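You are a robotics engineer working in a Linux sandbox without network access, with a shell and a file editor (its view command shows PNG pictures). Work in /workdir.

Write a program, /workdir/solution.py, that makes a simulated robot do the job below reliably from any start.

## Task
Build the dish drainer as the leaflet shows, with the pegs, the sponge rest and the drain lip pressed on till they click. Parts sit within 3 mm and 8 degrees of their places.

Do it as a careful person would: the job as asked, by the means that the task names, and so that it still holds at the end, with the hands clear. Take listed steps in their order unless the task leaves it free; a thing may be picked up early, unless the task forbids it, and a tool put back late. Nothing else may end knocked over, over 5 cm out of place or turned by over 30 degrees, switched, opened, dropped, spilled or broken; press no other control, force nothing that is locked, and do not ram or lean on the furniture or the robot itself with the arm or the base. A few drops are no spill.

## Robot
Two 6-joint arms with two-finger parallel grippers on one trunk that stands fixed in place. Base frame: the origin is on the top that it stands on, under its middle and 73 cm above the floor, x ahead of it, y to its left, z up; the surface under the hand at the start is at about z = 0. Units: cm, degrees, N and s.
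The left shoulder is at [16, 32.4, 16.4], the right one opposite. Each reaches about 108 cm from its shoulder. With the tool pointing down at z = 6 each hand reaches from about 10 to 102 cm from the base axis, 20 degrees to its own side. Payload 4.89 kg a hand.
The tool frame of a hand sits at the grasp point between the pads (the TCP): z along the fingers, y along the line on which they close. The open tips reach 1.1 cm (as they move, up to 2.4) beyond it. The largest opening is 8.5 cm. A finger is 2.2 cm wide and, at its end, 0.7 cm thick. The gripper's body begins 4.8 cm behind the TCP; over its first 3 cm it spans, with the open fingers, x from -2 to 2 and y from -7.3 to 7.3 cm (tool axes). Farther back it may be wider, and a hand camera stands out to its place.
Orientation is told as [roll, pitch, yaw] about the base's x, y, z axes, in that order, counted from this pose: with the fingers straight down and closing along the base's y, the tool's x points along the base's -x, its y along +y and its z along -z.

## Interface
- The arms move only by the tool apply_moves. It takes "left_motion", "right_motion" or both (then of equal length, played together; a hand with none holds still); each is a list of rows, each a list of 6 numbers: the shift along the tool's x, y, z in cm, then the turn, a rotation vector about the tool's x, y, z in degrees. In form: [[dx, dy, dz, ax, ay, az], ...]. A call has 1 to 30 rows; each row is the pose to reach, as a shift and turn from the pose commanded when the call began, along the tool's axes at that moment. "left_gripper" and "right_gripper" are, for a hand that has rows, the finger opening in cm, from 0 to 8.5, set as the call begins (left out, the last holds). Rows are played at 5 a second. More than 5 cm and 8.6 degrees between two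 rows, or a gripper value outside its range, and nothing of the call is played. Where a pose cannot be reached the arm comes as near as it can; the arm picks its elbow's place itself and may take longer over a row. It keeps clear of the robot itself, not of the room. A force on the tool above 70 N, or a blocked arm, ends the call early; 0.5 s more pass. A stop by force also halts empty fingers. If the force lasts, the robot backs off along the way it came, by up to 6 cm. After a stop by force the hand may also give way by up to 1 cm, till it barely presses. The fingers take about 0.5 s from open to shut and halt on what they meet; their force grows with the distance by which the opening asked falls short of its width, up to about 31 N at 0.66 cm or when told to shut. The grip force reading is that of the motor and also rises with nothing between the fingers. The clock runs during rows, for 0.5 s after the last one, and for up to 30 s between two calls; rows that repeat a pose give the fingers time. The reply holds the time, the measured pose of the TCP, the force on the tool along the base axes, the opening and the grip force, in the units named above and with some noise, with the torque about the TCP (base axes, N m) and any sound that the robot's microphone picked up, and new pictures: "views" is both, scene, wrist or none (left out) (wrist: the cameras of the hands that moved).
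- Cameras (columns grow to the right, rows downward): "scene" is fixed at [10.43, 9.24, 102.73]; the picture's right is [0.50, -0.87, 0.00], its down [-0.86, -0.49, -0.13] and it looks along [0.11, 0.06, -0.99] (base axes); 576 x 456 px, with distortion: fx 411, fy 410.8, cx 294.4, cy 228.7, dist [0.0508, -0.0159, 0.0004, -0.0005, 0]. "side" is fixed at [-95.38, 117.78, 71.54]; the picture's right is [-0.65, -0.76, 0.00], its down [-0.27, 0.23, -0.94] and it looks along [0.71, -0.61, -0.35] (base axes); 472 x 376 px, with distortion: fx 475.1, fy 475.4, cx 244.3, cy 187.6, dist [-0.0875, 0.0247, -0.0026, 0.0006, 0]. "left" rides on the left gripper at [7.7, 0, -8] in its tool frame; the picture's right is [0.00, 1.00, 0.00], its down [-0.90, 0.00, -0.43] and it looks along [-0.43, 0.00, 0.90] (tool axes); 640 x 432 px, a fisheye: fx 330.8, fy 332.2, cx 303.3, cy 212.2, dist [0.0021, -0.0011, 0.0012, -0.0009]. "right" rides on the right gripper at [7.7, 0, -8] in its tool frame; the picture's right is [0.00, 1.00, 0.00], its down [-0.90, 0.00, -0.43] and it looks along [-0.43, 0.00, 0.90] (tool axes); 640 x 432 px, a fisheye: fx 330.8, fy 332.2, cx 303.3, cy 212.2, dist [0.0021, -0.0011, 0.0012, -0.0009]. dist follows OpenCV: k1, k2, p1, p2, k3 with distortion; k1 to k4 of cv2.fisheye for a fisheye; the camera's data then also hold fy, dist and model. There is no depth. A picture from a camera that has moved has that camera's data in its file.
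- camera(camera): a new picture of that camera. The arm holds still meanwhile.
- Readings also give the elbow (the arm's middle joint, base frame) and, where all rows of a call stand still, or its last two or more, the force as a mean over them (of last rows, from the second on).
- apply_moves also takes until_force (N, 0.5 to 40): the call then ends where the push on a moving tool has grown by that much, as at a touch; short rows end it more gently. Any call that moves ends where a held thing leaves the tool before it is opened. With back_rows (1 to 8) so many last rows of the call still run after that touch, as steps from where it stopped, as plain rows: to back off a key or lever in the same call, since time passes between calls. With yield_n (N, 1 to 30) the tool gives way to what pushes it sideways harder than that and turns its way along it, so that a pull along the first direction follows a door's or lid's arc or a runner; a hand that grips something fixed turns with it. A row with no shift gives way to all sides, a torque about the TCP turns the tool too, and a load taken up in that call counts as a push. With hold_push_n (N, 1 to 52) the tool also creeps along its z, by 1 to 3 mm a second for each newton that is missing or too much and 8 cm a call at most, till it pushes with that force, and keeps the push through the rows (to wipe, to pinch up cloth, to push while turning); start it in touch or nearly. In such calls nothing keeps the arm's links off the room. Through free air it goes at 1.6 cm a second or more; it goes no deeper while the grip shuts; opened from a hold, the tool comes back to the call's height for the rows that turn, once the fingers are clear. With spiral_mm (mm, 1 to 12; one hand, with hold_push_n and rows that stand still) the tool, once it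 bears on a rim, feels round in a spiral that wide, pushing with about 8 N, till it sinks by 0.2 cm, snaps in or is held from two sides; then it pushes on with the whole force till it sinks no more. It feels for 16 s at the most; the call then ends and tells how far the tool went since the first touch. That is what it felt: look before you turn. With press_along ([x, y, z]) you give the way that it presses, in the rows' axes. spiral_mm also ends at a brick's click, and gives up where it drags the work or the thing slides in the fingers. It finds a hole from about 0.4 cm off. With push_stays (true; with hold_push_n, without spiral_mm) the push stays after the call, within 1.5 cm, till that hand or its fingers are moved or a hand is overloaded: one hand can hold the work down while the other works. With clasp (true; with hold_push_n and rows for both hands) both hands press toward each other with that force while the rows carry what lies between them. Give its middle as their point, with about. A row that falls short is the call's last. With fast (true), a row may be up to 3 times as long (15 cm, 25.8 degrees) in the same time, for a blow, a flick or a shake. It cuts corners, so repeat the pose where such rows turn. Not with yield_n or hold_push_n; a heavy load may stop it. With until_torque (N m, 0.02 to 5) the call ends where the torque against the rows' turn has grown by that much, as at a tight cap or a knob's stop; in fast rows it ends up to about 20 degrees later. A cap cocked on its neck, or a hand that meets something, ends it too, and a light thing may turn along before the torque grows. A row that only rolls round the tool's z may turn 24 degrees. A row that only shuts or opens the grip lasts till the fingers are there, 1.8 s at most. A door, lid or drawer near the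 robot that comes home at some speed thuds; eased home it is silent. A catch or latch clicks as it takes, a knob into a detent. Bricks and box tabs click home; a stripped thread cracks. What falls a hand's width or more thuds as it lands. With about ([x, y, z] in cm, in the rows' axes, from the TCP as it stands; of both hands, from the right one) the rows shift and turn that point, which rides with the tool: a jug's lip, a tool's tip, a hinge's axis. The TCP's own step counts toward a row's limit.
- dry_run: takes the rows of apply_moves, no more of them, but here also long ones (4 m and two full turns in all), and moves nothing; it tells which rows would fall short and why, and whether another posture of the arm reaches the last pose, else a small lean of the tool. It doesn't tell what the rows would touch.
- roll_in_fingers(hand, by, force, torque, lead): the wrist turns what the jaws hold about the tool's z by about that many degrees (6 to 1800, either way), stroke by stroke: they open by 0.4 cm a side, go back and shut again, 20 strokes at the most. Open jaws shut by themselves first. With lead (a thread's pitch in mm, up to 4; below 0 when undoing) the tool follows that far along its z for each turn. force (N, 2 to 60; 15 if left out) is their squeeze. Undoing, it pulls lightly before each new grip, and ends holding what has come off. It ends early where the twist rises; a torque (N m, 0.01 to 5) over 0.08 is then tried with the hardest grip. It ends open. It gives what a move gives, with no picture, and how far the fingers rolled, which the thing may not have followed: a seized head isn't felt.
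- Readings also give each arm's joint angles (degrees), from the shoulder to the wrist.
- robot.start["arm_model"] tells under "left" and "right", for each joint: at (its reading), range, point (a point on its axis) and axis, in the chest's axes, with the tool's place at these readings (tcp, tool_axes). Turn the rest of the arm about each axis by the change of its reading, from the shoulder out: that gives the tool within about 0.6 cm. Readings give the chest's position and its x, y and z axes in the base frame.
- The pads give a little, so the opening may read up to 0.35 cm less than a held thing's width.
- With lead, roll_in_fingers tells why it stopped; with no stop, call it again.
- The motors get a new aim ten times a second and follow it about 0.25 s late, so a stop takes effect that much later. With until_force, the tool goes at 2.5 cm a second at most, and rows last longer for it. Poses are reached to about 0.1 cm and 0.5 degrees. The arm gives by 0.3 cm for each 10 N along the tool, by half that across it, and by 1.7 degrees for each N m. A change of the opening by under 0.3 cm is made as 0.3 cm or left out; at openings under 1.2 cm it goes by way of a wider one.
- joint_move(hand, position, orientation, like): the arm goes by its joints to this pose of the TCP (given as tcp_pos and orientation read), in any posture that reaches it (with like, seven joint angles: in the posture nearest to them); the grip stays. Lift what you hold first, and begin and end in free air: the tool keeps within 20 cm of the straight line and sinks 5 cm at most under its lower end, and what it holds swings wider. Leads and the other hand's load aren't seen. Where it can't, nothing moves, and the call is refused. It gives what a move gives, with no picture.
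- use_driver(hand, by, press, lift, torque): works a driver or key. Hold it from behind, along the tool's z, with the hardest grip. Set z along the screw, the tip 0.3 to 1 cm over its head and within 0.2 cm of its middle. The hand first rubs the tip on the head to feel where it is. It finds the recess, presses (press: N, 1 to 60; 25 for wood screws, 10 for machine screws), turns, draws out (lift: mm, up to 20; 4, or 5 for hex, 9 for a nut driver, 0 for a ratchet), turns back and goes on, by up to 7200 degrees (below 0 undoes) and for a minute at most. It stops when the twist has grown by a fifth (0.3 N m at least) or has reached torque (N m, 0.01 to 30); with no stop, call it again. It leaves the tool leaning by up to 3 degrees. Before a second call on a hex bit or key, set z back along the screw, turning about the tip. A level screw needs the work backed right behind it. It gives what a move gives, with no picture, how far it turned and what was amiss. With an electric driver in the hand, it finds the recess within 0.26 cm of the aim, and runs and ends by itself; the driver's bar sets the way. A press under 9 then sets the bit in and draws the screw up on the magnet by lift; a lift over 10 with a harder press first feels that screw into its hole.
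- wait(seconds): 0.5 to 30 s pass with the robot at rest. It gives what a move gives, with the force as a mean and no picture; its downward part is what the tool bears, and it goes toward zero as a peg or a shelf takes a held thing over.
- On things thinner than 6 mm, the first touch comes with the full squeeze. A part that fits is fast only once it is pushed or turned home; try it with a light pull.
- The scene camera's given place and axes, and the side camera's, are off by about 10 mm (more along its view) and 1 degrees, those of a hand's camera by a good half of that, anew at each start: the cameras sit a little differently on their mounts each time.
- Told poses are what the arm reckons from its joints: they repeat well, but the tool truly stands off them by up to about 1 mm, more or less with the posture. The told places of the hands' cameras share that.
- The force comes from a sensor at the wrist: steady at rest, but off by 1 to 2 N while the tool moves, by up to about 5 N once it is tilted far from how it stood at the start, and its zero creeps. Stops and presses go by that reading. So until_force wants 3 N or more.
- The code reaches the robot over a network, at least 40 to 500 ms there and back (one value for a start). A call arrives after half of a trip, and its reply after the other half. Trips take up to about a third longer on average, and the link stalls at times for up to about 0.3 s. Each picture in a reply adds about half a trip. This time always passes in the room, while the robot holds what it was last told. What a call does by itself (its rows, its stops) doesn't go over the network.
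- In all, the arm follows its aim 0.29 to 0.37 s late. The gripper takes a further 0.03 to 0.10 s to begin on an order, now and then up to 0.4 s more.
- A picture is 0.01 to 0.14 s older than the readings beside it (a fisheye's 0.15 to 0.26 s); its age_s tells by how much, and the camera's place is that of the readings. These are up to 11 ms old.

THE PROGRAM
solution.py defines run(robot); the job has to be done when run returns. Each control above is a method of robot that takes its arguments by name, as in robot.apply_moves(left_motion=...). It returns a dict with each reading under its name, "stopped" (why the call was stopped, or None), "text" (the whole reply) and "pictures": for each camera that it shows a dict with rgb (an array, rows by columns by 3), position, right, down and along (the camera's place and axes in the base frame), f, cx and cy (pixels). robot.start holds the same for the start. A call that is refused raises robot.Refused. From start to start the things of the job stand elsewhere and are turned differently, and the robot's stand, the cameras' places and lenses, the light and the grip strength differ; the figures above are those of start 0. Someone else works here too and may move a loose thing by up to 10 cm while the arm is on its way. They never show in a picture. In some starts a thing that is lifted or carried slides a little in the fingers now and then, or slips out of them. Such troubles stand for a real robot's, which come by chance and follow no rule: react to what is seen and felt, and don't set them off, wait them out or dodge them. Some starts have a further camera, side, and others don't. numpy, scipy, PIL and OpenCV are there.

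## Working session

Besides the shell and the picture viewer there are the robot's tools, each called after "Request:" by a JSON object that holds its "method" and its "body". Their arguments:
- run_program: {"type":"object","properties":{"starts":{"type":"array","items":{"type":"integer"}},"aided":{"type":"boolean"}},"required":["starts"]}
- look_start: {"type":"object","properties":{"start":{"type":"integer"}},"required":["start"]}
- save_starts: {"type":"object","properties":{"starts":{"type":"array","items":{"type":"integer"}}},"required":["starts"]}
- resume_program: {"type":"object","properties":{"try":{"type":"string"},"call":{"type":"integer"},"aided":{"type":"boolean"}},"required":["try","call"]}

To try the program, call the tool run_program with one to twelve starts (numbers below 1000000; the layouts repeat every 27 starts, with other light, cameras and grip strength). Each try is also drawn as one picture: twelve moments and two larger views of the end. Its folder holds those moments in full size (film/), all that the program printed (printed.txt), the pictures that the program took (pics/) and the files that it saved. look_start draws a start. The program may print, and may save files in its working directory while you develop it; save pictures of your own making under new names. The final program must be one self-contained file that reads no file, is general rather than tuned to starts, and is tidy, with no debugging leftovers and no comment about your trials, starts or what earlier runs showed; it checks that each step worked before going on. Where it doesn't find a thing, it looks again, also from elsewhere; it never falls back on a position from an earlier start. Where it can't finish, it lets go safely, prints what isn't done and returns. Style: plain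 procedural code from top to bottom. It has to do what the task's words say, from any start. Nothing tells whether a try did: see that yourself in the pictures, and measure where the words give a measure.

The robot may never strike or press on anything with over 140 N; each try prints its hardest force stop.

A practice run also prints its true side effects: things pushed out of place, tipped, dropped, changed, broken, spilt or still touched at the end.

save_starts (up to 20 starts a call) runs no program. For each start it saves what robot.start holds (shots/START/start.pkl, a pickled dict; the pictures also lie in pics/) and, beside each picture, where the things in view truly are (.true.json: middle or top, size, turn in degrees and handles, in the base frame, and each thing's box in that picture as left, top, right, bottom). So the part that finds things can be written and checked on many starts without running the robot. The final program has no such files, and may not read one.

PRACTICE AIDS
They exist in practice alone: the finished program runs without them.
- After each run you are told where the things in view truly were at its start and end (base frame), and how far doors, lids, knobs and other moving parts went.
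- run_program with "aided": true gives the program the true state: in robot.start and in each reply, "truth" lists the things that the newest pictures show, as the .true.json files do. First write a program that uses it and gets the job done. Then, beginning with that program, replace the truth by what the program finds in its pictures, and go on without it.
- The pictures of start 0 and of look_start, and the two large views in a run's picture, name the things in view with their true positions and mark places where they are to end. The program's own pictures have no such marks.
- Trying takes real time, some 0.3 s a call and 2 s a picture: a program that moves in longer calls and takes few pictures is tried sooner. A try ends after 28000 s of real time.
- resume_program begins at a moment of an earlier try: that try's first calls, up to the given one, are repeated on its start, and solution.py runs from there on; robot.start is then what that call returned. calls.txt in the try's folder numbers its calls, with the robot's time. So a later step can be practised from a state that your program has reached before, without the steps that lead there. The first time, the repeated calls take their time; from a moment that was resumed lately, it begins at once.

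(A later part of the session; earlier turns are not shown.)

```bash
cd /workdir; cat src/a_geom.py src/b_shapes.py src/c_fit.py
```

```text
from itertools import islice

import cv2
import numpy as np
from scipy.optimize import least_squares
from scipy.spatial import cKDTree
from scipy.spatial.transform import Rotation

X, Y, Z = np.eye(3)
HANDS = ("left", "right")
RANDOM = np.random.default_rng(0)


# ---------------------------------------------------------------- frames

def frame(position=(0, 0, 0), turn=(0, 0, 0)):
    """4x4 frame from a position and a rotation vector in degrees."""
    result = np.eye(4)
    result[:3, :3] = Rotation.from_rotvec(turn, degrees=True).as_matrix()
    result[:3, 3] = position
    return result


def level(x, y, z, yaw=0.0):
    return frame((x, y, z), Z * yaw)


def inverse(pose):
    return np.linalg.inv(pose)


def moved(pose, points):
    return np.asarray(points, float) @ pose[:3, :3].T + pose[:3, 3]


def carried_along(poses, points):
    return points[:, :3] @ poses[:, :3, :3].transpose(0, 2, 1) + poses[:, None, :3, 3]


def as_row(pose):
    return np.r_[pose[:3, 3], Rotation.from_matrix(pose[:3, :3]).as_rotvec(degrees=True)]


def distance_between(pose, other):
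    """How far apart two poses are, in cm; eight degrees count as one."""
    row = as_row(inverse(pose) @ other)
    return np.linalg.norm(row[:3]) + np.linalg.norm(row[3:]) / 8


def yaw_of(pose):
    return np.degrees(np.arctan2(pose[1, 0], pose[0, 0]))


def tilt_of(pose):
    return np.degrees(np.arccos(np.clip(pose[2, 2], -1, 1)))


def unit(vectors):
    return vectors / (np.linalg.norm(vectors, axis=-1, keepdims=True) + 1e-12)


def wrapped(angle):
    return (angle + 180) % 360 - 180


DOWN = frame(turn=Y * 180)


# ---------------------------------------------------------------- shapes
# An edge is a set of rows: point, tangent, outward normal (zero: seen from all sides), wire radius.

def line(start, end, facing=(0, 0, 0), radius=0.0, step=0.35):
    start, end = np.array(start, float), np.array(end, float)
    count = max(1, round(np.linalg.norm(end - start) / step))
    points = start + np.outer((np.arange(count) + 0.5) / count, end - start)
    return np.c_[points, np.tile(np.r_[unit(end - start), facing, radius], (count, 1))]


def rod(start, end, radius, step=0.35):
    return np.r_[line(start, end, radius=radius, step=step), line(start, end, radius=-radius, step=step)]


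def ring(x, y, z, radius, outward=0, count=12):
    angles = (np.arange(count) + 0.5) * 2 * np.pi / count
    out = np.c_[np.cos(angles), np.sin(angles), np.zeros(count)]
    return np.c_[(x, y, z) + radius * out, np.cross(Z, out), outward * out, np.zeros(count)]


def rim(x, y, z, half_x, half_y, corner=0.15, step=0.35):
    sides = []
    for sign in (1, -1):
        sides.append(line((x - half_x + corner, y + sign * half_y, z), (x + half_x - corner, y + sign * half_y, z), step=step))
        sides.append(line((x + sign * half_x, y - half_y + corner, z), (x + sign * half_x, y + half_y - corner, z), step=step))
    return np.concatenate(sides)


def posts(half_x, half_y, low, high):
    return np.concatenate([line((x, y, low), (x, y, high)) for x in (half_x, -half_x) for y in (half_y, -half_y)])


def box(x, y, half_x, half_y, low, high):
    return np.array([(x - half_x, y - half_y, low), (x + half_x, y + half_y, high)], float)


def shape(edges, solids=()):
    edges = np.concatenate(edges)
    return {"edges": edges, "solids": list(solids), "middle": (edges[:, :3].min(0) + edges[:, :3].max(0)) / 2}


# ---------------------------------------------------------------- cameras

def make_view(picture, tool, mount):
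    """A hand camera's picture, with the frames of the tool and the camera."""
    return {"image": cv2.GaussianBlur(picture["rgb"].astype(np.float32), (0, 0), 0.7),
            "tool": tool, "camera": tool @ mount, "hidden": [], "cache": {},
            "focal": np.array([picture["f"], picture["fy"]]),
            "centre": np.array([picture["cx"], picture["cy"]]), "dist": picture["dist"]}


def project(view, points):
    local = (points - view["camera"][:3, 3]) @ view["camera"][:3, :3]
    off_axis = np.hypot(local[..., 0], local[..., 1]) + 1e-9
    angle = np.arctan2(off_axis, local[..., 2])
    bent = angle * np.polyval(np.r_[view["dist"][3::-1], 1], np.minimum(angle, 1.3) ** 2)
    return local[..., :2] * (bent / off_axis)[..., None] * view["focal"] + view["centre"]


def sample(image, pixels):
    pixels = pixels.astype(np.float32)
    return cv2.remap(image, pixels[..., 0], pixels[..., 1], cv2.INTER_LINEAR)


def in_picture(view, pixels, margin=4):
    height, width = view["image"].shape[:2]
    inside = (pixels > margin).all(-1) & (pixels < (width - margin, height - margin)).all(-1)
    return inside & (np.linalg.norm(pixels - view["centre"], axis=-1) < 345)


def blocked(points, eye, solids):
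    """Which points are hidden from the eye by the boxes."""
    result = np.zeros(points.shape[:-1], bool)
    ray = eye - points + 1e-9
    for low, high in solids:
        a, b = (low + 0.04 - points) / ray, (high - 0.04 - points) / ray
        enter, leave = np.minimum(a, b).max(-1), np.maximum(a, b).min(-1)
        result |= (enter < leave) & (leave > 0) & (enter < 1)
    return result


def unhidden(view, points):
    seen = in_picture(view, project(view, points))
    for pose, solids in view["hidden"]:
        back = inverse(pose)
        seen &= ~blocked(moved(back, points), moved(back, view["camera"][:3, 3]), solids)
    return seen


def outline(view, model, pose):
    """The model's edge points that the view shows, with their pixels and the normals there."""
    edges = model["edges"]
    eye = moved(inverse(pose), view["camera"][:3, 3])
    sight = unit(eye - edges[:, :3])
    across = np.cross(edges[:, 3:6], sight)
    points = edges[:, :3] + edges[:, 9:] * unit(across)
    seen = ((edges[:, 6:9] * sight).sum(1) >= 0) & (np.linalg.norm(across, axis=1) > 0.2)
    seen &= ~blocked(points, eye, model["solids"]) & unhidden(view, moved(pose, points))
    pixels = project(view, moved(pose, points[seen]))
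    along = unit(project(view, moved(pose, points[seen] + 0.02 * edges[seen, 3:6])) - pixels)
    return points[seen], pixels, along[:, ::-1] * (1, -1), np.flatnonzero(seen)


def match_edges(view, model, pose, reach):
    """For each visible model point the nearest clear edge in the picture, within reach pixels."""
    points, pixels, normals, index = outline(view, model, pose)
    if not len(points):
        return points, normals, np.zeros(0), np.zeros(0), index
    steps = np.arange(-reach - 1, reach + 1.01, 0.5)
    grid = pixels[:, None] + normals[:, None] * steps[:, None]
    along = normals[:, None, ::-1] * (1, -1)
    profile = sum(sample(view["image"], grid + side * along) for side in (-1.5, 0, 1.5)) / 3
    slope = np.linalg.norm(profile[:, 2:] - profile[:, :-2], axis=-1) / (profile.mean((1, 2))[:, None] + 25)
    peaks = (slope[:, 1:-1] >= slope[:, :-2]) & (slope[:, 1:-1] >= slope[:, 2:])
    merit = peaks * np.sqrt(slope[:, 1:-1]) * np.exp(-0.6 * (steps[2:-2] / reach) ** 2)
    best, each = merit.argmax(1) + 1, np.arange(len(points))
    before, top, after = (slope[each, best + k] for k in (-1, 0, 1))
    offset = steps[best + 1] + 0.25 * np.clip((before - after) / (before - 2 * top + after - 1e-9), -1, 1)
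    weight = np.clip((top - 0.02) / 0.08, 0, 1) * (merit.max(1) > 0)
    return points, normals, (pixels * normals).sum(1) + offset, weight, index


def misfit(view, matches, pose):
    points, normals, targets = matches[:3]
    return (project(view, moved(pose, points)) * normals).sum(1) - targets


# ---------------------------------------------------------------- the kit
# Each part's frame has its origin under its middle, z up.

HOOP_HOLES = [(u, v) for u in (-13.8, -10.4, -7.0, -3.6) for v in (5.7, -2.7)]
PEG_HOLES = [(u, v) for u in (0.3, 5.8) for v in (4.5, -4.0)]
PACK_ROW = (-5.4, -1.8, 1.8, 5.4)


def base_shape():
    holes = [ring(u, v, 2, 0.31, count=8) for u, v in HOOP_HOLES] + [ring(u, v, 2, 0.61) for u, v in PEG_HOLES]
    return shape(holes + [rim(0, 0, 2, 16, 9, step=1.0), rim(12.2, 4.8, 2.87, 2.88, 2.88, step=1.0)], [box(0, 0, 16, 9, 0, 2)])


def lip_shape():
    edges = [line((-2.3, y, z), (2.3, y, z)) for y, z in ((2.83, 0.85), (0.64, 0.85), (-2.83, 0.3), (2.83, 0), (-2.83, 0))]
    for side in (1, -1):
        edges += [line((side * x, -2.7, z), (side * x, 2.7, z)) for x, z in ((2.7, 1.58), (2.4, 1.58), (2.7, 0))]
        edges.append(ring(side * 1.7, 1.73, 0.85, 0.45, count=16))
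    walls = [box(side * 2.55, 0, 0.15, 2.83, 0, 1.58) for side in (1, -1)]
    return shape(edges + [posts(2.7, 2.83, 0.1, 1.5)], walls + [box(0, 1.73, 2.7, 1.1, 0, 0.85), box(0, 0, 2.7, 2.83, 0, 0.3)])


def rest_shape():
    return shape([rim(0, 0, 2.68, 2.78, 3.68, 0.75), rim(0, 0, 2.68, 2.55, 3.45, 0.6), rim(0, 0, 1.0, 2.78, 3.68, 0.75)],
                 [box(0, 0, 2.78, 3.68, 1.0, 2.68)])


def holder_shape():
    return shape([rim(0, 0, 8.48, 2.77, 2.77), rim(0, 0, 8.48, 2.53, 2.53), rim(0, 0, 0, 2.77, 2.77), posts(2.77, 2.77, 0.2, 8.3)],
                 [box(0, 0, 2.77, 2.77, 0, 8.48)])


def divider_shape():
    corners = [(-2.42, 0), (-2.42, 8.05), (-1.2, 10), (1.2, 10), (2.42, 8.05), (2.42, 0), (-2.42, 0)]
    edges = [line((x, *a), (x, *b)) for x in (0.18, -0.18) for a, b in zip(corners, corners[1:])]
    return shape(edges, [box(0, 0, 0.18, 2.42, 0, 8.05), box(0, 0, 0.18, 1.8, 8, 9), box(0, 0, 0.18, 1.2, 8, 10)])


def hoop_shape():
    bend = [(0, 2.4 + 1.8 * np.cos(a), 6.8 + 1.8 * np.sin(a)) for a in np.linspace(0, np.pi / 2, 5)]
    half = np.array([(0, 4.2, 0)] + bend)
    wire = np.r_[half, half[::-1] * (1, -1, 1)]
    tips = [ring(0, y, 0, 0.28, 1, count=8) for y in (4.2, -4.2)]
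    return shape([rod(a, b, 0.28, 0.5) for a, b in zip(wire, wire[1:])] + tips,
                 [box(0, 0, 0.22, 3, 8.38, 8.82)] + [box(0, y, 0.22, 0.22, 0, 7.4) for y in (4.2, -4.2)])


def peg_shape():
    return shape([rod((0, 0, 0.2), (0, 0, 10), 0.59, 0.5), rod((0, 0, 10.3), (0, 0, 11.4), 0.77, 0.2),
                  ring(0, 0, 10.2, 0.77, 1, 16), ring(0, 0, 11.52, 0.77, -1, 16), ring(0, 0, 0, 0.59, 1)],
                 [box(0, 0, 0.62, 0.62, 10.2, 11.5)])


def joined(members):
    """One shape from (shape, offset) pairs."""
    return shape([model["edges"] + np.r_[offset, np.zeros(7)] for model, offset in members],
                 [solid + offset for model, offset in members for solid in model["solids"]])


def block_shape(y, half_x, half_y, height):
    return shape([rim(0, y, z, half_x, half_y, step=0.6) for z in (0, height)], [box(0, y, half_x, half_y, 0, height)])


def leaflet_shape():
    corners = [(-21, -9.65, 0), (21, -9.65, 0), (21, 5.5, 26.4), (-21, 5.5, 26.4), (-21, -9.65, 0)]
    return shape([line(a, b, step=1.0) for a, b in zip(corners, corners[1:])])


SHAPES = {"base": base_shape(), "lip": lip_shape(), "rest": rest_shape(), "holder": holder_shape(),
          "divider": divider_shape(), "hoop": hoop_shape(), "peg": peg_shape(), "leaflet": leaflet_shape(),
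          "pack": block_shape(-6.4, 7.5, 8.35, 3.18), "stand": block_shape(0, 2.5, 3.2, 2.4)}

# Boxes that a hand has to keep out of.
BULK = {"base": [box(0, 0, 16, 9, 0, 2), box(12.2, 4.8, 3.2, 3.2, 2, 2.9)], "lip": [box(0, 0, 2.7, 2.85, 0, 1.6)],
        "rest": [box(0, 0, 2.8, 3.7, 0, 2.7)], "holder": [box(0, 0, 2.8, 2.8, 0, 8.5)],
        "divider": [box(0, 0, 0.2, half, 0, top) for half, top in ((1.8, 10), (2.45, 9))], "peg": [box(0, 0, 0.7, 0.7, 0, 11.8)],
        "hoop": [box(0, 0, 0.3, half, 0, top) for half, top in ((2.9, 8.88), (3.6, 8.6), (4.1, 8.1), (4.5, 7.4))],
        "pack": SHAPES["pack"]["solids"], "stand": SHAPES["stand"]["solids"],
        "leaflet": [box(0, 0.76 * k + 0.15, 21, 9.5 - 0.76 * k, 0, 2.65 * k + 2.65) for k in range(10)]}


def fingertip(gap):
    """How far the finger tips reach beyond the TCP at this opening."""
    return np.sqrt(5.75 ** 2 - (gap / 2 - 0.55) ** 2) - 3.3


def gripper_solids(gap):
    tip, half = fingertip(gap), gap / 2
    solids = [box(0, 0, 3.8, 4.3, -17, -6.8)]
    for side in (1, -1):
        solids += [box(0, side * (half + 0.4), 1.15, 0.45, tip - 3.8, tip + 0.05),
                   box(0, side * (half + 0.8), 1.2, 0.8, tip - 3.8, tip - 1.7),
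                   box(0, side * (half + 1.6), 2.0, 1.65, -9.4, tip - 3.7)]
    return solids


# ---------------------------------------------------------------- fitting shapes to pictures

ON_TABLE = (1, 1, 0, 0, 0, 10)


def best_of(found):
    """Of (merit, pose) pairs the one with the most merit."""
    return max(found, key=lambda item: item[0], default=(0, None))


def support(views, model, pose):
    """The share of the model's visible edge points that lie on an edge of the picture, and their number."""
    hits = []
    for view in views:
        matches = match_edges(view, model, pose, 2.5)
        hits.append((np.abs(misfit(view, matches, pose)) < 0.9) * np.minimum(1, 2 * matches[3]))
    hits = np.concatenate(hits)
    return hits.sum() / (len(hits) + 10), len(hits)


def refine(views, model, start, slack=ON_TABLE, reaches=(4, 2.5, 2), pivot=None):
    """Fit the pose; slack is how far it may be off, in cm and degrees in the pivot's frame (else upright, at the model)."""
    pivot = frame(start[:3, 3]) if pivot is None else pivot
    within = inverse(pivot) @ start

    def posed(x):
        return pivot @ frame(x[:3] * slack[:3], x[3:] * slack[3:]) @ within

    def residuals(x):
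        pose = posed(x)
        errors = np.concatenate([misfit(v, m, pose) * m[3] for v, m in zip(views, matches)]) * 4 / reach
        return np.r_[np.sign(errors) * np.sqrt(np.log1p(errors ** 2) * 20 / (len(errors) + 10)), x]

    x = np.zeros(6)
    for reach in reaches:
        matches = [match_edges(view, model, posed(x), reach) for view in views]
        x = least_squares(residuals, x, max_nfev=20).x
    return posed(x)


def edge_field(view, blur):
    """Direction and clearness of the edges at each pixel, as the cosine and sine of twice their angle."""
    if blur not in view["cache"]:
        image = view["image"]
        light = cv2.GaussianBlur(image.mean(2), (0, 0), 2)[..., None] + 25
        gx, gy = (cv2.Sobel(image, -1, *axis, scale=0.125) / light for axis in ((1, 0), (0, 1)))
        xx, yy, xy = (gx * gx).sum(2), (gy * gy).sum(2), (gx * gy).sum(2)
        field = np.dstack([xx - yy, 2 * xy]) / (xx + yy + 0.045 ** 2)[..., None]
        view["cache"][blur] = cv2.GaussianBlur(field, (0, 0), blur)
    return view["cache"][blur]


def blur_for(view, point, size):
    """About how many pixels something of this size covers there."""
    return np.clip(round(size * view["focal"][0] / np.linalg.norm(view["camera"][:3, 3] - point)), 1, 8)


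def search(view, model, guess, radius, turns, step, keep=4):
    """Slide and turn the model about the guess; the best places, fitted, as (support, pose)."""
    span = np.arange(-radius, radius + step / 2, step)
    shifts = np.stack(np.meshgrid(span, span), -1).reshape(-1, 2).astype(np.float32)
    blur = min(blur_for(view, guess[:3, 3], step / 2), 4)
    field, found = edge_field(view, blur), []
    for turn in turns:
        pose = frame(guess[:3, 3], Z * turn) @ frame(-guess[:3, 3]) @ guess
        points, pixels, normals, _ = outline(view, model, pose)
        if len(points) < 20:
            continue
        every = slice(None, None, 1 + len(points) // 220)
        points, pixels, (nx, ny) = moved(pose, points[every]), pixels[every], normals[every].T
        rates = np.array([project(view, points + axis) - project(view, points - axis) for axis in (X, Y)], np.float32) / 2
        values = sample(field, pixels.astype(np.float32) + np.tensordot(shifts, rates, 1))
        scores = values.reshape(len(shifts), -1) @ np.c_[nx * nx - ny * ny, 2 * nx * ny].ravel() / (len(points) + 30)
        found.append((scores.max(), frame((*shifts[scores.argmax()], 0)) @ pose))
    chosen, apart = [], np.repeat([2.5 * step, 20 * step], 3)
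    for _, pose in sorted(found, key=lambda item: -item[0]):
        if len(chosen) < keep and all(np.abs(as_row(inverse(other) @ pose) / apart).max() > 1 for other in chosen):
            chosen.append(pose)
    fitted = [refine([view], model, pose, reaches=(2 + 1.5 * blur, 3, 2)) for pose in chosen]
    return sorted(((support([view], model, pose)[0], pose) for pose in fitted), key=lambda item: -item[0])


def likeness(view, model, near, poses, fineness):
    """How well each of many poses, all close to the near one, lies along the picture's edges, to within so many cm."""
    points, _, _, index = outline(view, model, near)
    if len(points) < 5:
        return np.zeros(len(poses))
    every = slice(None, None, 1 + len(points) // 70)
    pixels, ahead = (project(view, carried_along(poses, points[every] + step * model["edges"][index[every], 3:6])) for step in (0, 0.05))
    tx, ty = np.moveaxis(unit(ahead - pixels), -1, 0)
    values = sample(edge_field(view, blur_for(view, moved(near, model["middle"]), fineness)), pixels)
    return (values[..., 0] * (ty * ty - tx * tx) - values[..., 1] * 2 * tx * ty).sum(1) / (tx.shape[1] + 10)


def settle(views, model, pose, shift=0.4, turn=6):
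    """Shake a pose by so many cm and degrees, then less and less, and keep what fits all views best."""
    for share in (1, 0.7, 0.5, 0.35, 0.2, 0.12):
        shakes = np.tile(np.eye(4), (800, 1, 1))
        shakes[1:, :3, :3] = Rotation.from_rotvec(RANDOM.normal(0, turn * share, (799, 3)), degrees=True).as_matrix()
        shakes[1:, :3, 3] = RANDOM.normal(0, shift * share, (799, 3))
        poses = pose @ frame(model["middle"]) @ shakes @ frame(-model["middle"])
        pose = poses[sum(likeness(view, model, pose, poses, 0.7 * shift * share) for view in views).argmax()]
    return refine(views, model, pose, (0.3, 0.3, 0.3, 3, 3, 3), (3, 2.5, 2), pose @ frame(model["middle"]))


def calibrate(views, mount, base):
    """Fit a hand camera's mount and the base's pose together to several views of the base."""
    def residuals(x):
        for view in views:
            view["camera"] = view["tool"] @ mount @ frame(x[:3], x[3:6])
        pose = base @ level(x[6], x[7], 0, x[8])
        return np.concatenate([misfit(v, m, pose) * m[3] for v, m in zip(views, matches)] + [0.3 * x[:6]])

    x = np.zeros(9)
    poses = [view["base"] for view in views]
    for reach in (3, 3, 2, 2):
        matches = [match_edges(view, SHAPES["base"], pose, reach) for view, pose in zip(views, poses)]
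        x = least_squares(residuals, x, loss="soft_l1" if reach > 2 else "cauchy", f_scale=0.5).x
        residuals(x)
        poses = [base @ level(x[6], x[7], 0, x[8])] * len(views)
    return mount @ frame(x[:3], x[3:6]), poses[0]


# ---------------------------------------------------------------- colours

def tints(view):
    """Red and blue against green at each pixel, on a log scale, counted from the table top's."""
    if "tints" not in view["cache"]:
        logs = np.log(cv2.GaussianBlur(view["image"], (0, 0), 0.8) + 6)
        tint = logs[..., [0, 2]] - logs[..., [1]]
        wood = (tint[..., 0] > 0.03) & (tint[..., 1] < -0.15) & (logs[..., 1] > 3.5)
        view["cache"]["tints"] = tint - (np.median(tint[wood], axis=0) if wood.sum() > 500 else (0.2, -0.33))
    return view["cache"]["tints"]


def coloured(view, colour):
    red, blue = np.moveaxis(tints(view), -1, 0)
    lit = view["image"].max(2) > 40
    return lit & {"orange": (red > 0.17) & (blue < 0.1),
                  "teal": (red < -0.33) & (red + blue < 0.02) & (red + 0.6 * blue < -0.2),
                  "pale": (red > -0.36) & (red < 0) & (blue - red > 0.22)}[colour]


def agreement(view, colour, patches):
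    """How much more of that colour lies inside the outlines of these point sets than just around them."""
    inside = np.zeros(view["image"].shape[:2], np.uint8)
    for points in patches:
        pixels = project(view, points)
        if in_picture(view, pixels).mean() > 0.2:
            cv2.fillConvexPoly(inside, cv2.convexHull(pixels.round().astype(np.int32)), 1)
    width = 2 * int(2 + np.sqrt(inside.sum() / len(patches)) / 8) + 1
    around = (cv2.dilate(inside, np.ones((width, width))) > inside)
    mask, lit = coloured(view, colour), view["image"].max(2) > 40
    return mask[inside > 0].sum() / (lit[inside > 0].sum() + 20) - mask[around].sum() / (lit[around].sum() + 1)


def seeds(view, colour, height, size):
    """Places at this height where a patch of about this size has that colour, clearest first."""
    step = min(size / 4, 1.0)
    grid = np.stack(np.meshgrid(np.arange(-8, 72, step), np.arange(-90, 90, step), [height], indexing="ij"), -1)[:, :, 0]
    mask = sample(coloured(view, colour).astype(np.float32), project(view, grid)) * unhidden(view, grid)
    share = cv2.GaussianBlur(mask, (0, 0), size / step / 3) - cv2.GaussianBlur(mask, (0, 0), size / step * 0.8)
    found = []
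    while share.max() > 0.1 and len(found) < 30:
        found.append(grid[np.unravel_index(share.argmax(), share.shape)])
        share[np.linalg.norm(grid - found[-1], axis=-1) < size] = 0
    return found
```

```bash
cd /workdir; cat src/d_arm.py src/e_robot.py
```

```text
# ---------------------------------------------------------------- the arms and the room

FEET = {"left": np.array([6, 42, 0.0]), "right": np.array([6, -42, 0.0])}
INWARD = {"left": -1, "right": 1}
UPPER_ARM, FOREARM = 42.5, 39.2
MAST = [box(-4, 0, 8.5, 4.5, 0, 14), box(-8, 0, 7, 3, 0, 120)]
NO_LOAD = np.zeros((0, 4))


def gripper_balls(gap):
    """Balls (x, y, z, radius) in the tool's frame that cover the gripper; the bulky ones include some room to spare."""
    tip, half = fingertip(gap), gap / 2
    balls = [(0, 0, -11, 4.8), (0, 0, -15, 4.8), (5, 0, -10.5, 3), (7.9, 1, -9.3, 3), (7.9, -1, -9.3, 3)]
    for side in (1, -1):
        balls += [(x, side * (half + 0.38), tip - z, 0.38) for x in (-0.75, 0, 0.75) for z in (0.38, 1.1, 1.8)]
        balls += [(x, side * (half + 0.75), tip - z, 0.8) for x in (-0.5, 0.5) for z in (2.5, 3.5)]
        balls += [(0, side * (half + 1.4), tip - 5.4, 2.1), (0, side * (half / 2 + 3), -6.8, 2.6)]
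    return np.array(balls)


def arm_model(hand, tools):
    """For each tool pose: balls that cover the arm, how far it is from its limits (cm), its heading and its last joint's angle."""
    side, shoulder = INWARD[hand], FEET[hand] + 16.4 * Z
    axis = tools[:, :3, 2]
    wrist = tools[:, :3, 3] - 24.2 * axis
    out = np.linalg.norm((wrist - shoulder)[:, :2], axis=1)
    heading = np.arctan2(*(wrist - shoulder).T[1::-1]) - side * np.arcsin(np.minimum(1, 13.4 / out))
    ahead = np.c_[np.cos(heading), np.sin(heading), 0 * heading]
    leftward = np.cross(Z, ahead)
    inward = side * leftward
    link = unit(np.cross(axis, leftward))
    knuckle = wrist - 10 * link - 13.4 * inward
    span = np.linalg.norm(knuckle - shoulder, axis=1)
    swing = np.arccos(np.clip((span ** 2 + UPPER_ARM ** 2 - FOREARM ** 2) / (2 * span * UPPER_ARM), -1, 1))
    lean = np.arctan2(((knuckle - shoulder) * ahead).sum(1), (knuckle - shoulder)[:, 2]) - swing
    elbow = shoulder + UPPER_ARM * (np.sin(lean)[:, None] * ahead + np.cos(lean)[:, None] * Z)
    roll = np.arctan2((tools[:, :3, 1] * link).sum(1), (tools[:, :3, 1] * np.cross(link, axis)).sum(1))
    limbs = [(shoulder - 12 * Z + 0 * elbow, shoulder + 0 * elbow, 6, 3), (shoulder + 13.2 * inward, elbow + 13.2 * inward, 8.6, 8),
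             (elbow, knuckle, 6, 9), (knuckle - inward, knuckle + 13.4 * inward, 5, 4),
             (wrist - 12 * link, wrist, 5, 4), (wrist - 2 * axis, wrist + 6 * axis, 4.5, 3)]
    return {"centres": np.stack([a + t * (b - a) for a, b, _, count in limbs for t in np.linspace(0, 1, count)], 1),
            "radii": np.concatenate([[radius] * count for _, _, radius, count in limbs]),
            "slack": np.min([span - 16.3, (80.3 - span) / 2, out - 15, (171 - np.degrees(np.abs(roll))) / 5], axis=0),
            "heading": np.degrees(heading), "roll": np.degrees(roll)}


def ball_gaps(centres, radii, others, other_radii):
    distances = np.linalg.norm(centres[:, :, None] - others[:, None], axis=-1)
    return (distances - radii[:, None] - other_radii).min((1, 2))


def box_gaps(centres, radii, obstacles):
    least = np.full(len(centres), np.inf)
    for pose, solids in obstacles:
        local = moved(inverse(pose), centres)
        for low, high in solids:
            beyond = np.maximum(low - local, local - high)
            distances = np.linalg.norm(np.maximum(beyond, 0), axis=-1) + np.minimum(beyond.max(-1), 0)
            least = np.minimum(least, (distances - radii).min(1))
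    return least


def whole_arm(hand, tools, balls):
    """Centres and radii of the balls that cover the arm and then the given ones on its tool; and the arm's slack."""
    arm = arm_model(hand, tools)
    return np.concatenate([arm["centres"], carried_along(tools, balls)], 1), np.r_[arm["radii"], balls[:, 3]], arm["slack"]


def clearance(hand, tools, gap, obstacles, other_tool, load=NO_LOAD):
    """For each tool pose, how much room the arm, its gripper and its load have (cm; below zero: none)."""
    balls = np.r_[gripper_balls(gap), load]
    centres, radii, slack = whole_arm(hand, np.array(tools), balls)
    hand_part = slice(-len(balls) - 3, None)
    return np.min([slack, box_gaps(centres[:, 3:], radii[3:], obstacles), (centres[..., 2] - radii)[:, 3:].min(1),
                   ball_gaps(centres[:, hand_part], radii[hand_part], centres[:, :11], radii[:11]),
                   ball_gaps(centres, radii, *whole_arm(other_hand(hand), other_tool[None], gripper_balls(8.5))[:2]) - 0.5], axis=0)


def other_hand(hand):
    return HANDS[hand == "left"]


def straight(start, end, step=4.4):
    """Poses from start (left out) to end, each within one row of the last."""
    turn = Rotation.from_matrix(end[:3, :3] @ start[:3, :3].T).as_rotvec(degrees=True)
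    shift = end[:3, 3] - start[:3, 3]
    count = int(np.ceil(max(np.linalg.norm(shift) / step, np.linalg.norm(turn) / 7.8, 1)))
    return [turned(frame(shift * t) @ start, turn * t) for t in np.arange(1, count + 1) / count]


def turned(pose, turn):
    """The pose turned where it stands, about the base's axes."""
    return frame(pose[:3, 3], turn) @ frame(-pose[:3, 3]) @ pose


def raised(pose, height):
    return frame(Z * height) @ pose


def crossing(hand, start, end, bow):
    """A way between two poses that keeps the last joint in its range; bow 0 is straight, 1 an arc round the arm's foot."""
    a, b = start[:3, 3] - FEET[hand], end[:3, 3] - FEET[hand]
    bearings = [np.arctan2(p[1], p[0]) for p in (a, b)]
    rolls = arm_model(hand, np.array([start, end]))["roll"]
    wanted = np.degrees(bearings[1] - bearings[0]) - (rolls[1] - rolls[0])
    across = [np.degrees(np.arctan2(pose[1, 1], pose[0, 1])) for pose in (start, end)]
    spin = wanted + wrapped(across[1] - across[0] - wanted)
    rest = Rotation.from_matrix(turned(end, -Z * spin)[:3, :3] @ start[:3, :3].T).as_rotvec(degrees=True)
    t = np.linspace(0, 1, 60)
    bearing, out = np.interp(t, (0, 1), bearings), np.interp(t, (0, 1), [np.hypot(*p[:2]) for p in (a, b)])
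    points = a + np.outer(t, b - a)
    points[:, :2] += bow * (np.c_[out * np.cos(bearing), out * np.sin(bearing)] - points[:, :2])
    pace = np.linalg.norm(np.diff(points, axis=0), axis=1).max() * 59
    count = int(np.ceil(max(pace / 4.4, (abs(spin) + np.linalg.norm(rest)) / 7.8, 1)))
    way = []
    for share in np.arange(1, count + 1) / count:
        pose = turned(turned(start, rest * share), Z * spin * share)
        pose[:3, 3] = FEET[hand] + [np.interp(share, t, column) for column in points.T]
        way.append(pose)
    return way


def route(hand, start, end, gap, obstacles, other_tool, load=NO_LOAD):
    """The lowest way up, across and down that passes things at a good distance, else the best; with its least room."""
    def room(poses):
        return clearance(hand, poses, gap, obstacles, other_tool, load).min()

    enough, balls = min(1.5, room([start, end]) - 0.05), np.r_[gripper_balls(gap), load]
    low, high = sorted((start[2, 3], end[2, 3]))
    heights = [(height, height) for height in high + np.array([0, 2, 4, 6, 8, 11, 14, 20, 28])]
    heights[1:1] = [(max(start[2, 3], height), max(end[2, 3], height)) for height in np.arange(low + 8, high, 12)]
    heights += [(height, height) for height in np.r_[np.arange(low + 8, high, 8), low + 5, low + 2] if height < high]
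    found = []
    for leaving, arriving in heights:
        first, last = raised(start, leaving - start[2, 3]), raised(end, arriving - end[2, 3])
        for bow in (0, 1, 0.5, 1.6):
            across = np.array([first] + crossing(hand, first, last, bow))
            way = straight(start, first) + list(across) + [last] + straight(last, end) + [end]
            smooth = np.abs(np.diff(arm_model(hand, np.array([start] + way))["roll"])).max() < 90
            least = room(way) if smooth else -99
            passing = box_gaps(carried_along(np.r_[across, (across[1:] + across[:-1]) / 2], balls), balls[:, 3], obstacles)
            fault = 100 * max(enough - least, 0) + (np.maximum(2.5 - passing, 0) ** 2).sum()
            if fault == 0:
                return least, way
            found.append((-fault - 0.02 * leaving, (least, way)))
    return best_of(found)[1]


# ---------------------------------------------------------------- what is where

class Trouble(Exception):
    """A step did not go as planned."""


def tool_pose(job, hand):
    pose = frame(job["last"][hand + "_tcp_pos"])
    pose[:3, :3] = Rotation.from_euler("xyz", job["last"][hand + "_orientation"], degrees=True).as_matrix()
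    return pose @ DOWN


def gap_of(job, hand):
    return min(max(job["last"][hand + "_finger_gap"], 0), 8.5)


def kind_of(name):
    return name.split()[0]


def carrier_of(job, name):
    """The thing that a part stands in, or the part itself."""
    return job["things"][name]["on"] or name


def riders(job, name):
    return [other for other, thing in job["things"].items() if thing["on"] == name]


def located(job):
    """The things whose places are known."""
    return [name for name in job["things"] if job["things"][carrier_of(job, name)]["pose"] is not None]


def place_of(job, name):
    thing = job["things"][name]
    return place_of(job, thing["on"]) @ thing["pose"] if thing["on"] else thing["pose"]


def obstacles(job, without=()):
    """The mast, the things, the walls behind and beside the leaflet, and the odds and ends to the left of the pack."""
    known = located(job)
    x, y = place_of(job, "leaflet")[:2, 3] if "leaflet" in known else (0, 50)
    room = MAST + [box(max(70, x + 11) + 100, 0, 100, 300, 0, 120), box(0, min(-60, y - 74) - 100, 300, 100, 0, 120),
                   box(36, place_of(job, "pack")[1, 3] + 51 if "pack" in known else 55, 11, 30, 0, 15)]
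    room += [box(60, 0, 17, 60, 0, 28)] * ("leaflet" not in known)
    return [(np.eye(4), room)] + [(place_of(job, name), BULK[kind_of(name)]) for name in known if name not in without]


def holding(job, hand):
    return job["held"] is not None and job["held"]["hand"] == hand


def load_of(job, hand):
    """Small balls in the tool's frame along the edges of the part that the hand holds."""
    if not holding(job, hand):
        return NO_LOAD
    edges = SHAPES[kind_of(job["held"]["name"])]["edges"]
    points = moved(job["held"]["pose"], edges[::len(edges) // 50 + 1, :3])
    return np.c_[points, np.full(len(points), 0.4)]


# ---------------------------------------------------------------- moving and looking

def rows_for(job, hand, poses):
    """The rows that lead through the poses; their turns run on past half a circle."""
    back, rows = inverse(tool_pose(job, hand)), [np.zeros(6)]
    for pose in poses:
        row = as_row(back @ pose)
        if np.linalg.norm(row[3:] - rows[-1][3:]) > 180:
            row[3:] -= 360 * unit(row[3:])
        rows.append(row)
    return np.array(rows[1:]).tolist()


def play(job, hand, poses, gap=None, **options):
    """Move through the poses; returns why the robot stopped early, or None."""
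    if gap is not None:
        options[hand + "_gripper"] = float(gap)
    for first in range(0, max(len(poses) - 1, 1), 29):
        if first and distance_between(tool_pose(job, hand), poses[first]) > 1:
            return "out of reach"
        options[hand + "_motion"] = rows_for(job, hand, poses[first:first + 30])
        job["last"] = job["robot"].apply_moves(**options)
        job["heard"] += str(job["last"].get("heard", ""))
        held, stopped = job["held"], job["last"]["stopped"]
        if held and ("left the tool" in str(stopped) or gap_of(job, held["hand"]) < held["width"] / 2):
            job["held"], job["lost"] = None, dict(held, place=tool_pose(job, held["hand"]) @ held["pose"])
            raise Trouble(f"the {held['name']} slipped out of the fingers")
        if stopped:
            return stopped
    return None


def follow(job, hand, poses, gap=None):
    """Move through the poses and make sure that the last one is reached."""
    stopped = play(job, hand, poses, gap)
    miss = as_row(inverse(poses[-1]) @ tool_pose(job, hand))
    if stopped or np.linalg.norm(miss[:3]) > 1 or np.linalg.norm(miss[3:]) > 3:
        raise Trouble(f"the {hand} hand did not get through: {stopped or 'out of reach'}")


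def glide(job, hand, end, step=1.5):
    follow(job, hand, straight(tool_pose(job, hand), end, step) + [end] * 2)


def rise(job, hand, height):
    end = raised(tool_pose(job, hand), height)
    play(job, hand, straight(tool_pose(job, hand), end, 1.5) + [end])


def lowered(job, hand, goal, force=4):
    """Go down to the pose slowly; tells whether something was touched on the way."""
    return bool(play(job, hand, straight(tool_pose(job, hand), goal, 1.0) + [goal] * 2, until_force=force))


def press(job, hand, force, rows=8, **options):
    """Push straight down with this force."""
    tool = tool_pose(job, hand)
    return play(job, hand, [tool] * rows, hold_push_n=force, press_along=(-tool[2, :3]).tolist(), **options)


def set_fingers(job, hand, gap):
    play(job, hand, [tool_pose(job, hand)] * 3, gap)


def in_reach(job, hand, ways):
    """Whether the robot's own dry run passes these ways, one after the other."""
    poses = [pose for way in ways for pose in way[::-1][::len(way) // 12 + 1][::-1]]
    try:
        return "short" not in job["robot"].dry_run(**{hand + "_motion": rows_for(job, hand, poses)})["text"]
    except job["robot"].Refused:
        return False


def way_to(job, hand, end, other_tool, gap=0):
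    """A way to the pose that is clear of the things, the room and the robot, or None."""
    here, scene = tool_pose(job, hand), (max(gap, gap_of(job, hand)), obstacles(job), other_tool, load_of(job, hand))
    room, way = route(hand, here, end, *scene)
    return way if room > min(0, clearance(hand, [here], *scene)[0] - 0.1) else None


def travel(job, hand, end, gap=None):
    way = way_to(job, hand, end, tool_pose(job, other_hand(hand)), gap or 0)
    if not way:
        raise Trouble(f"no clear way for the {hand} hand")
    follow(job, hand, way, gap)


def heading_of(job, hand):
    """How many degrees to the left the arm's first joint is turned."""
    return INWARD[hand] * job["last"][hand + "_joint angles"][0]


def stance(hand, heading, reach, height, pitch=0):
    """A tool pose in the plane of the arm at that heading."""
    return level(*FEET[hand], heading) @ level(reach, 13.4 * INWARD[hand], height) @ frame(turn=Y * pitch) @ DOWN


def free_headings(job, hand, margin):
    """How far the arm can swing to either side before its bulky shoulder comes that near to a thing."""
    swings = heading_of(job, hand) + np.outer((-1, 1), np.arange(200))
    angles = np.radians(swings.reshape(-1, 1) + 90 * INWARD[hand])
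    shoulders = FEET[hand] + np.dstack([13.2 * np.cos(angles), 13.2 * np.sin(angles), 16.4 + 0 * angles])
    room = box_gaps(shoulders, 8.6, obstacles(job)).reshape(2, -1)
    free = np.cumprod(room >= np.minimum(margin, np.maximum.accumulate(room, 1)), 1).sum(1)
    return swings[0, free[0] - 1], swings[1, free[1] - 1]


def parking_poses(job, hand):
    """Poses with the arm drawn in and up that it can swing to."""
    headings = np.clip(INWARD[hand] * np.array([-20, 0, 25, 55, -45, 90, -90]), *free_headings(job, hand, job["margin"]))
    poses = [stance(hand, heading, 20, 56) for heading in dict.fromkeys(headings)]
    room = clearance(hand, poses, 8.5, obstacles(job), stance(other_hand(hand), 0, 20, 56))
    return [pose for pose, free in zip(poses, room) if free > 0]


def park(job, hand):
    for pose in parking_poses(job, hand):
        if stands_at(job, hand, pose):
            return
        way = way_to(job, hand, pose, tool_pose(job, other_hand(hand)))
        if way:
            return follow(job, hand, way)


def stands_at(job, hand, pose):
    return np.linalg.norm(tool_pose(job, hand)[:3, 3] - pose[:3, 3]) < 2


def step_aside(job, hand, parked):
    """Bring the idle arm to this parking pose; tells whether there was a way."""
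    if not stands_at(job, hand, parked):
        other = other_hand(hand)
        way = way_to(job, hand, parked, tool_pose(job, other))
        if not way:
            park(job, other)
            way = way_to(job, hand, parked, tool_pose(job, other))
        if way:
            follow(job, hand, way)
    return stands_at(job, hand, parked)


def look(job, hand):
    play(job, hand, [tool_pose(job, hand)], views="wrist")
    view = make_view(job["last"]["pictures"][hand], tool_pose(job, hand), job["mounts"][hand])
    view["hand"], view["hidden"] = hand, [(view["tool"], gripper_solids(gap_of(job, hand)))]
    if holding(job, hand):
        view["hidden"].append((view["tool"] @ job["held"]["pose"], SHAPES[kind_of(job["held"]["name"])]["solids"]))
    return view


def look_from(job, hand, ends):
    """A list with the view from the first of these poses that can be reached; empty if there is none."""
    other, gap = other_hand(hand), None if holding(job, hand) else 8.5
    for parked in sorted(parking_poses(job, other), key=lambda pose: not stands_at(job, other, pose)):
        room = clearance(hand, ends, 8.5, obstacles(job), parked, load_of(job, hand))
        for end in [end for end, free in zip(ends, room) if free > 1.5][:3]:
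            if way_to(job, hand, end, parked, gap or 0) and step_aside(job, other, parked):
                way = way_to(job, hand, end, tool_pose(job, other), gap or 0)
                if way and not play(job, hand, way, gap):
                    return [look(job, hand)]
    return []


def aimed(job, hand, point, distance, roll, pitch):
    """The tool pose from which the camera looks at the point; roll counts from the direction out from the arm's foot."""
    offset = point - FEET[hand]
    pose = frame(turn=Z * (np.degrees(np.arctan2(offset[1], offset[0])) + roll)) @ frame(turn=Y * pitch) @ DOWN
    return frame(point - moved(pose @ job["mounts"][hand], Z * distance)) @ pose


def look_around(job, hand, point, distance=30, rolls=(-45, 45)):
    """Views of a spot from several sides."""
    return [view for roll in rolls for view in look_from(job, hand, [
        aimed(job, hand, point, distance * more, roll + turn, pitch)
        for more in (1, 1.2, 1.5) for pitch in (10, -5, 25, -20) for turn in (0, 180, 25, -25)])]
```

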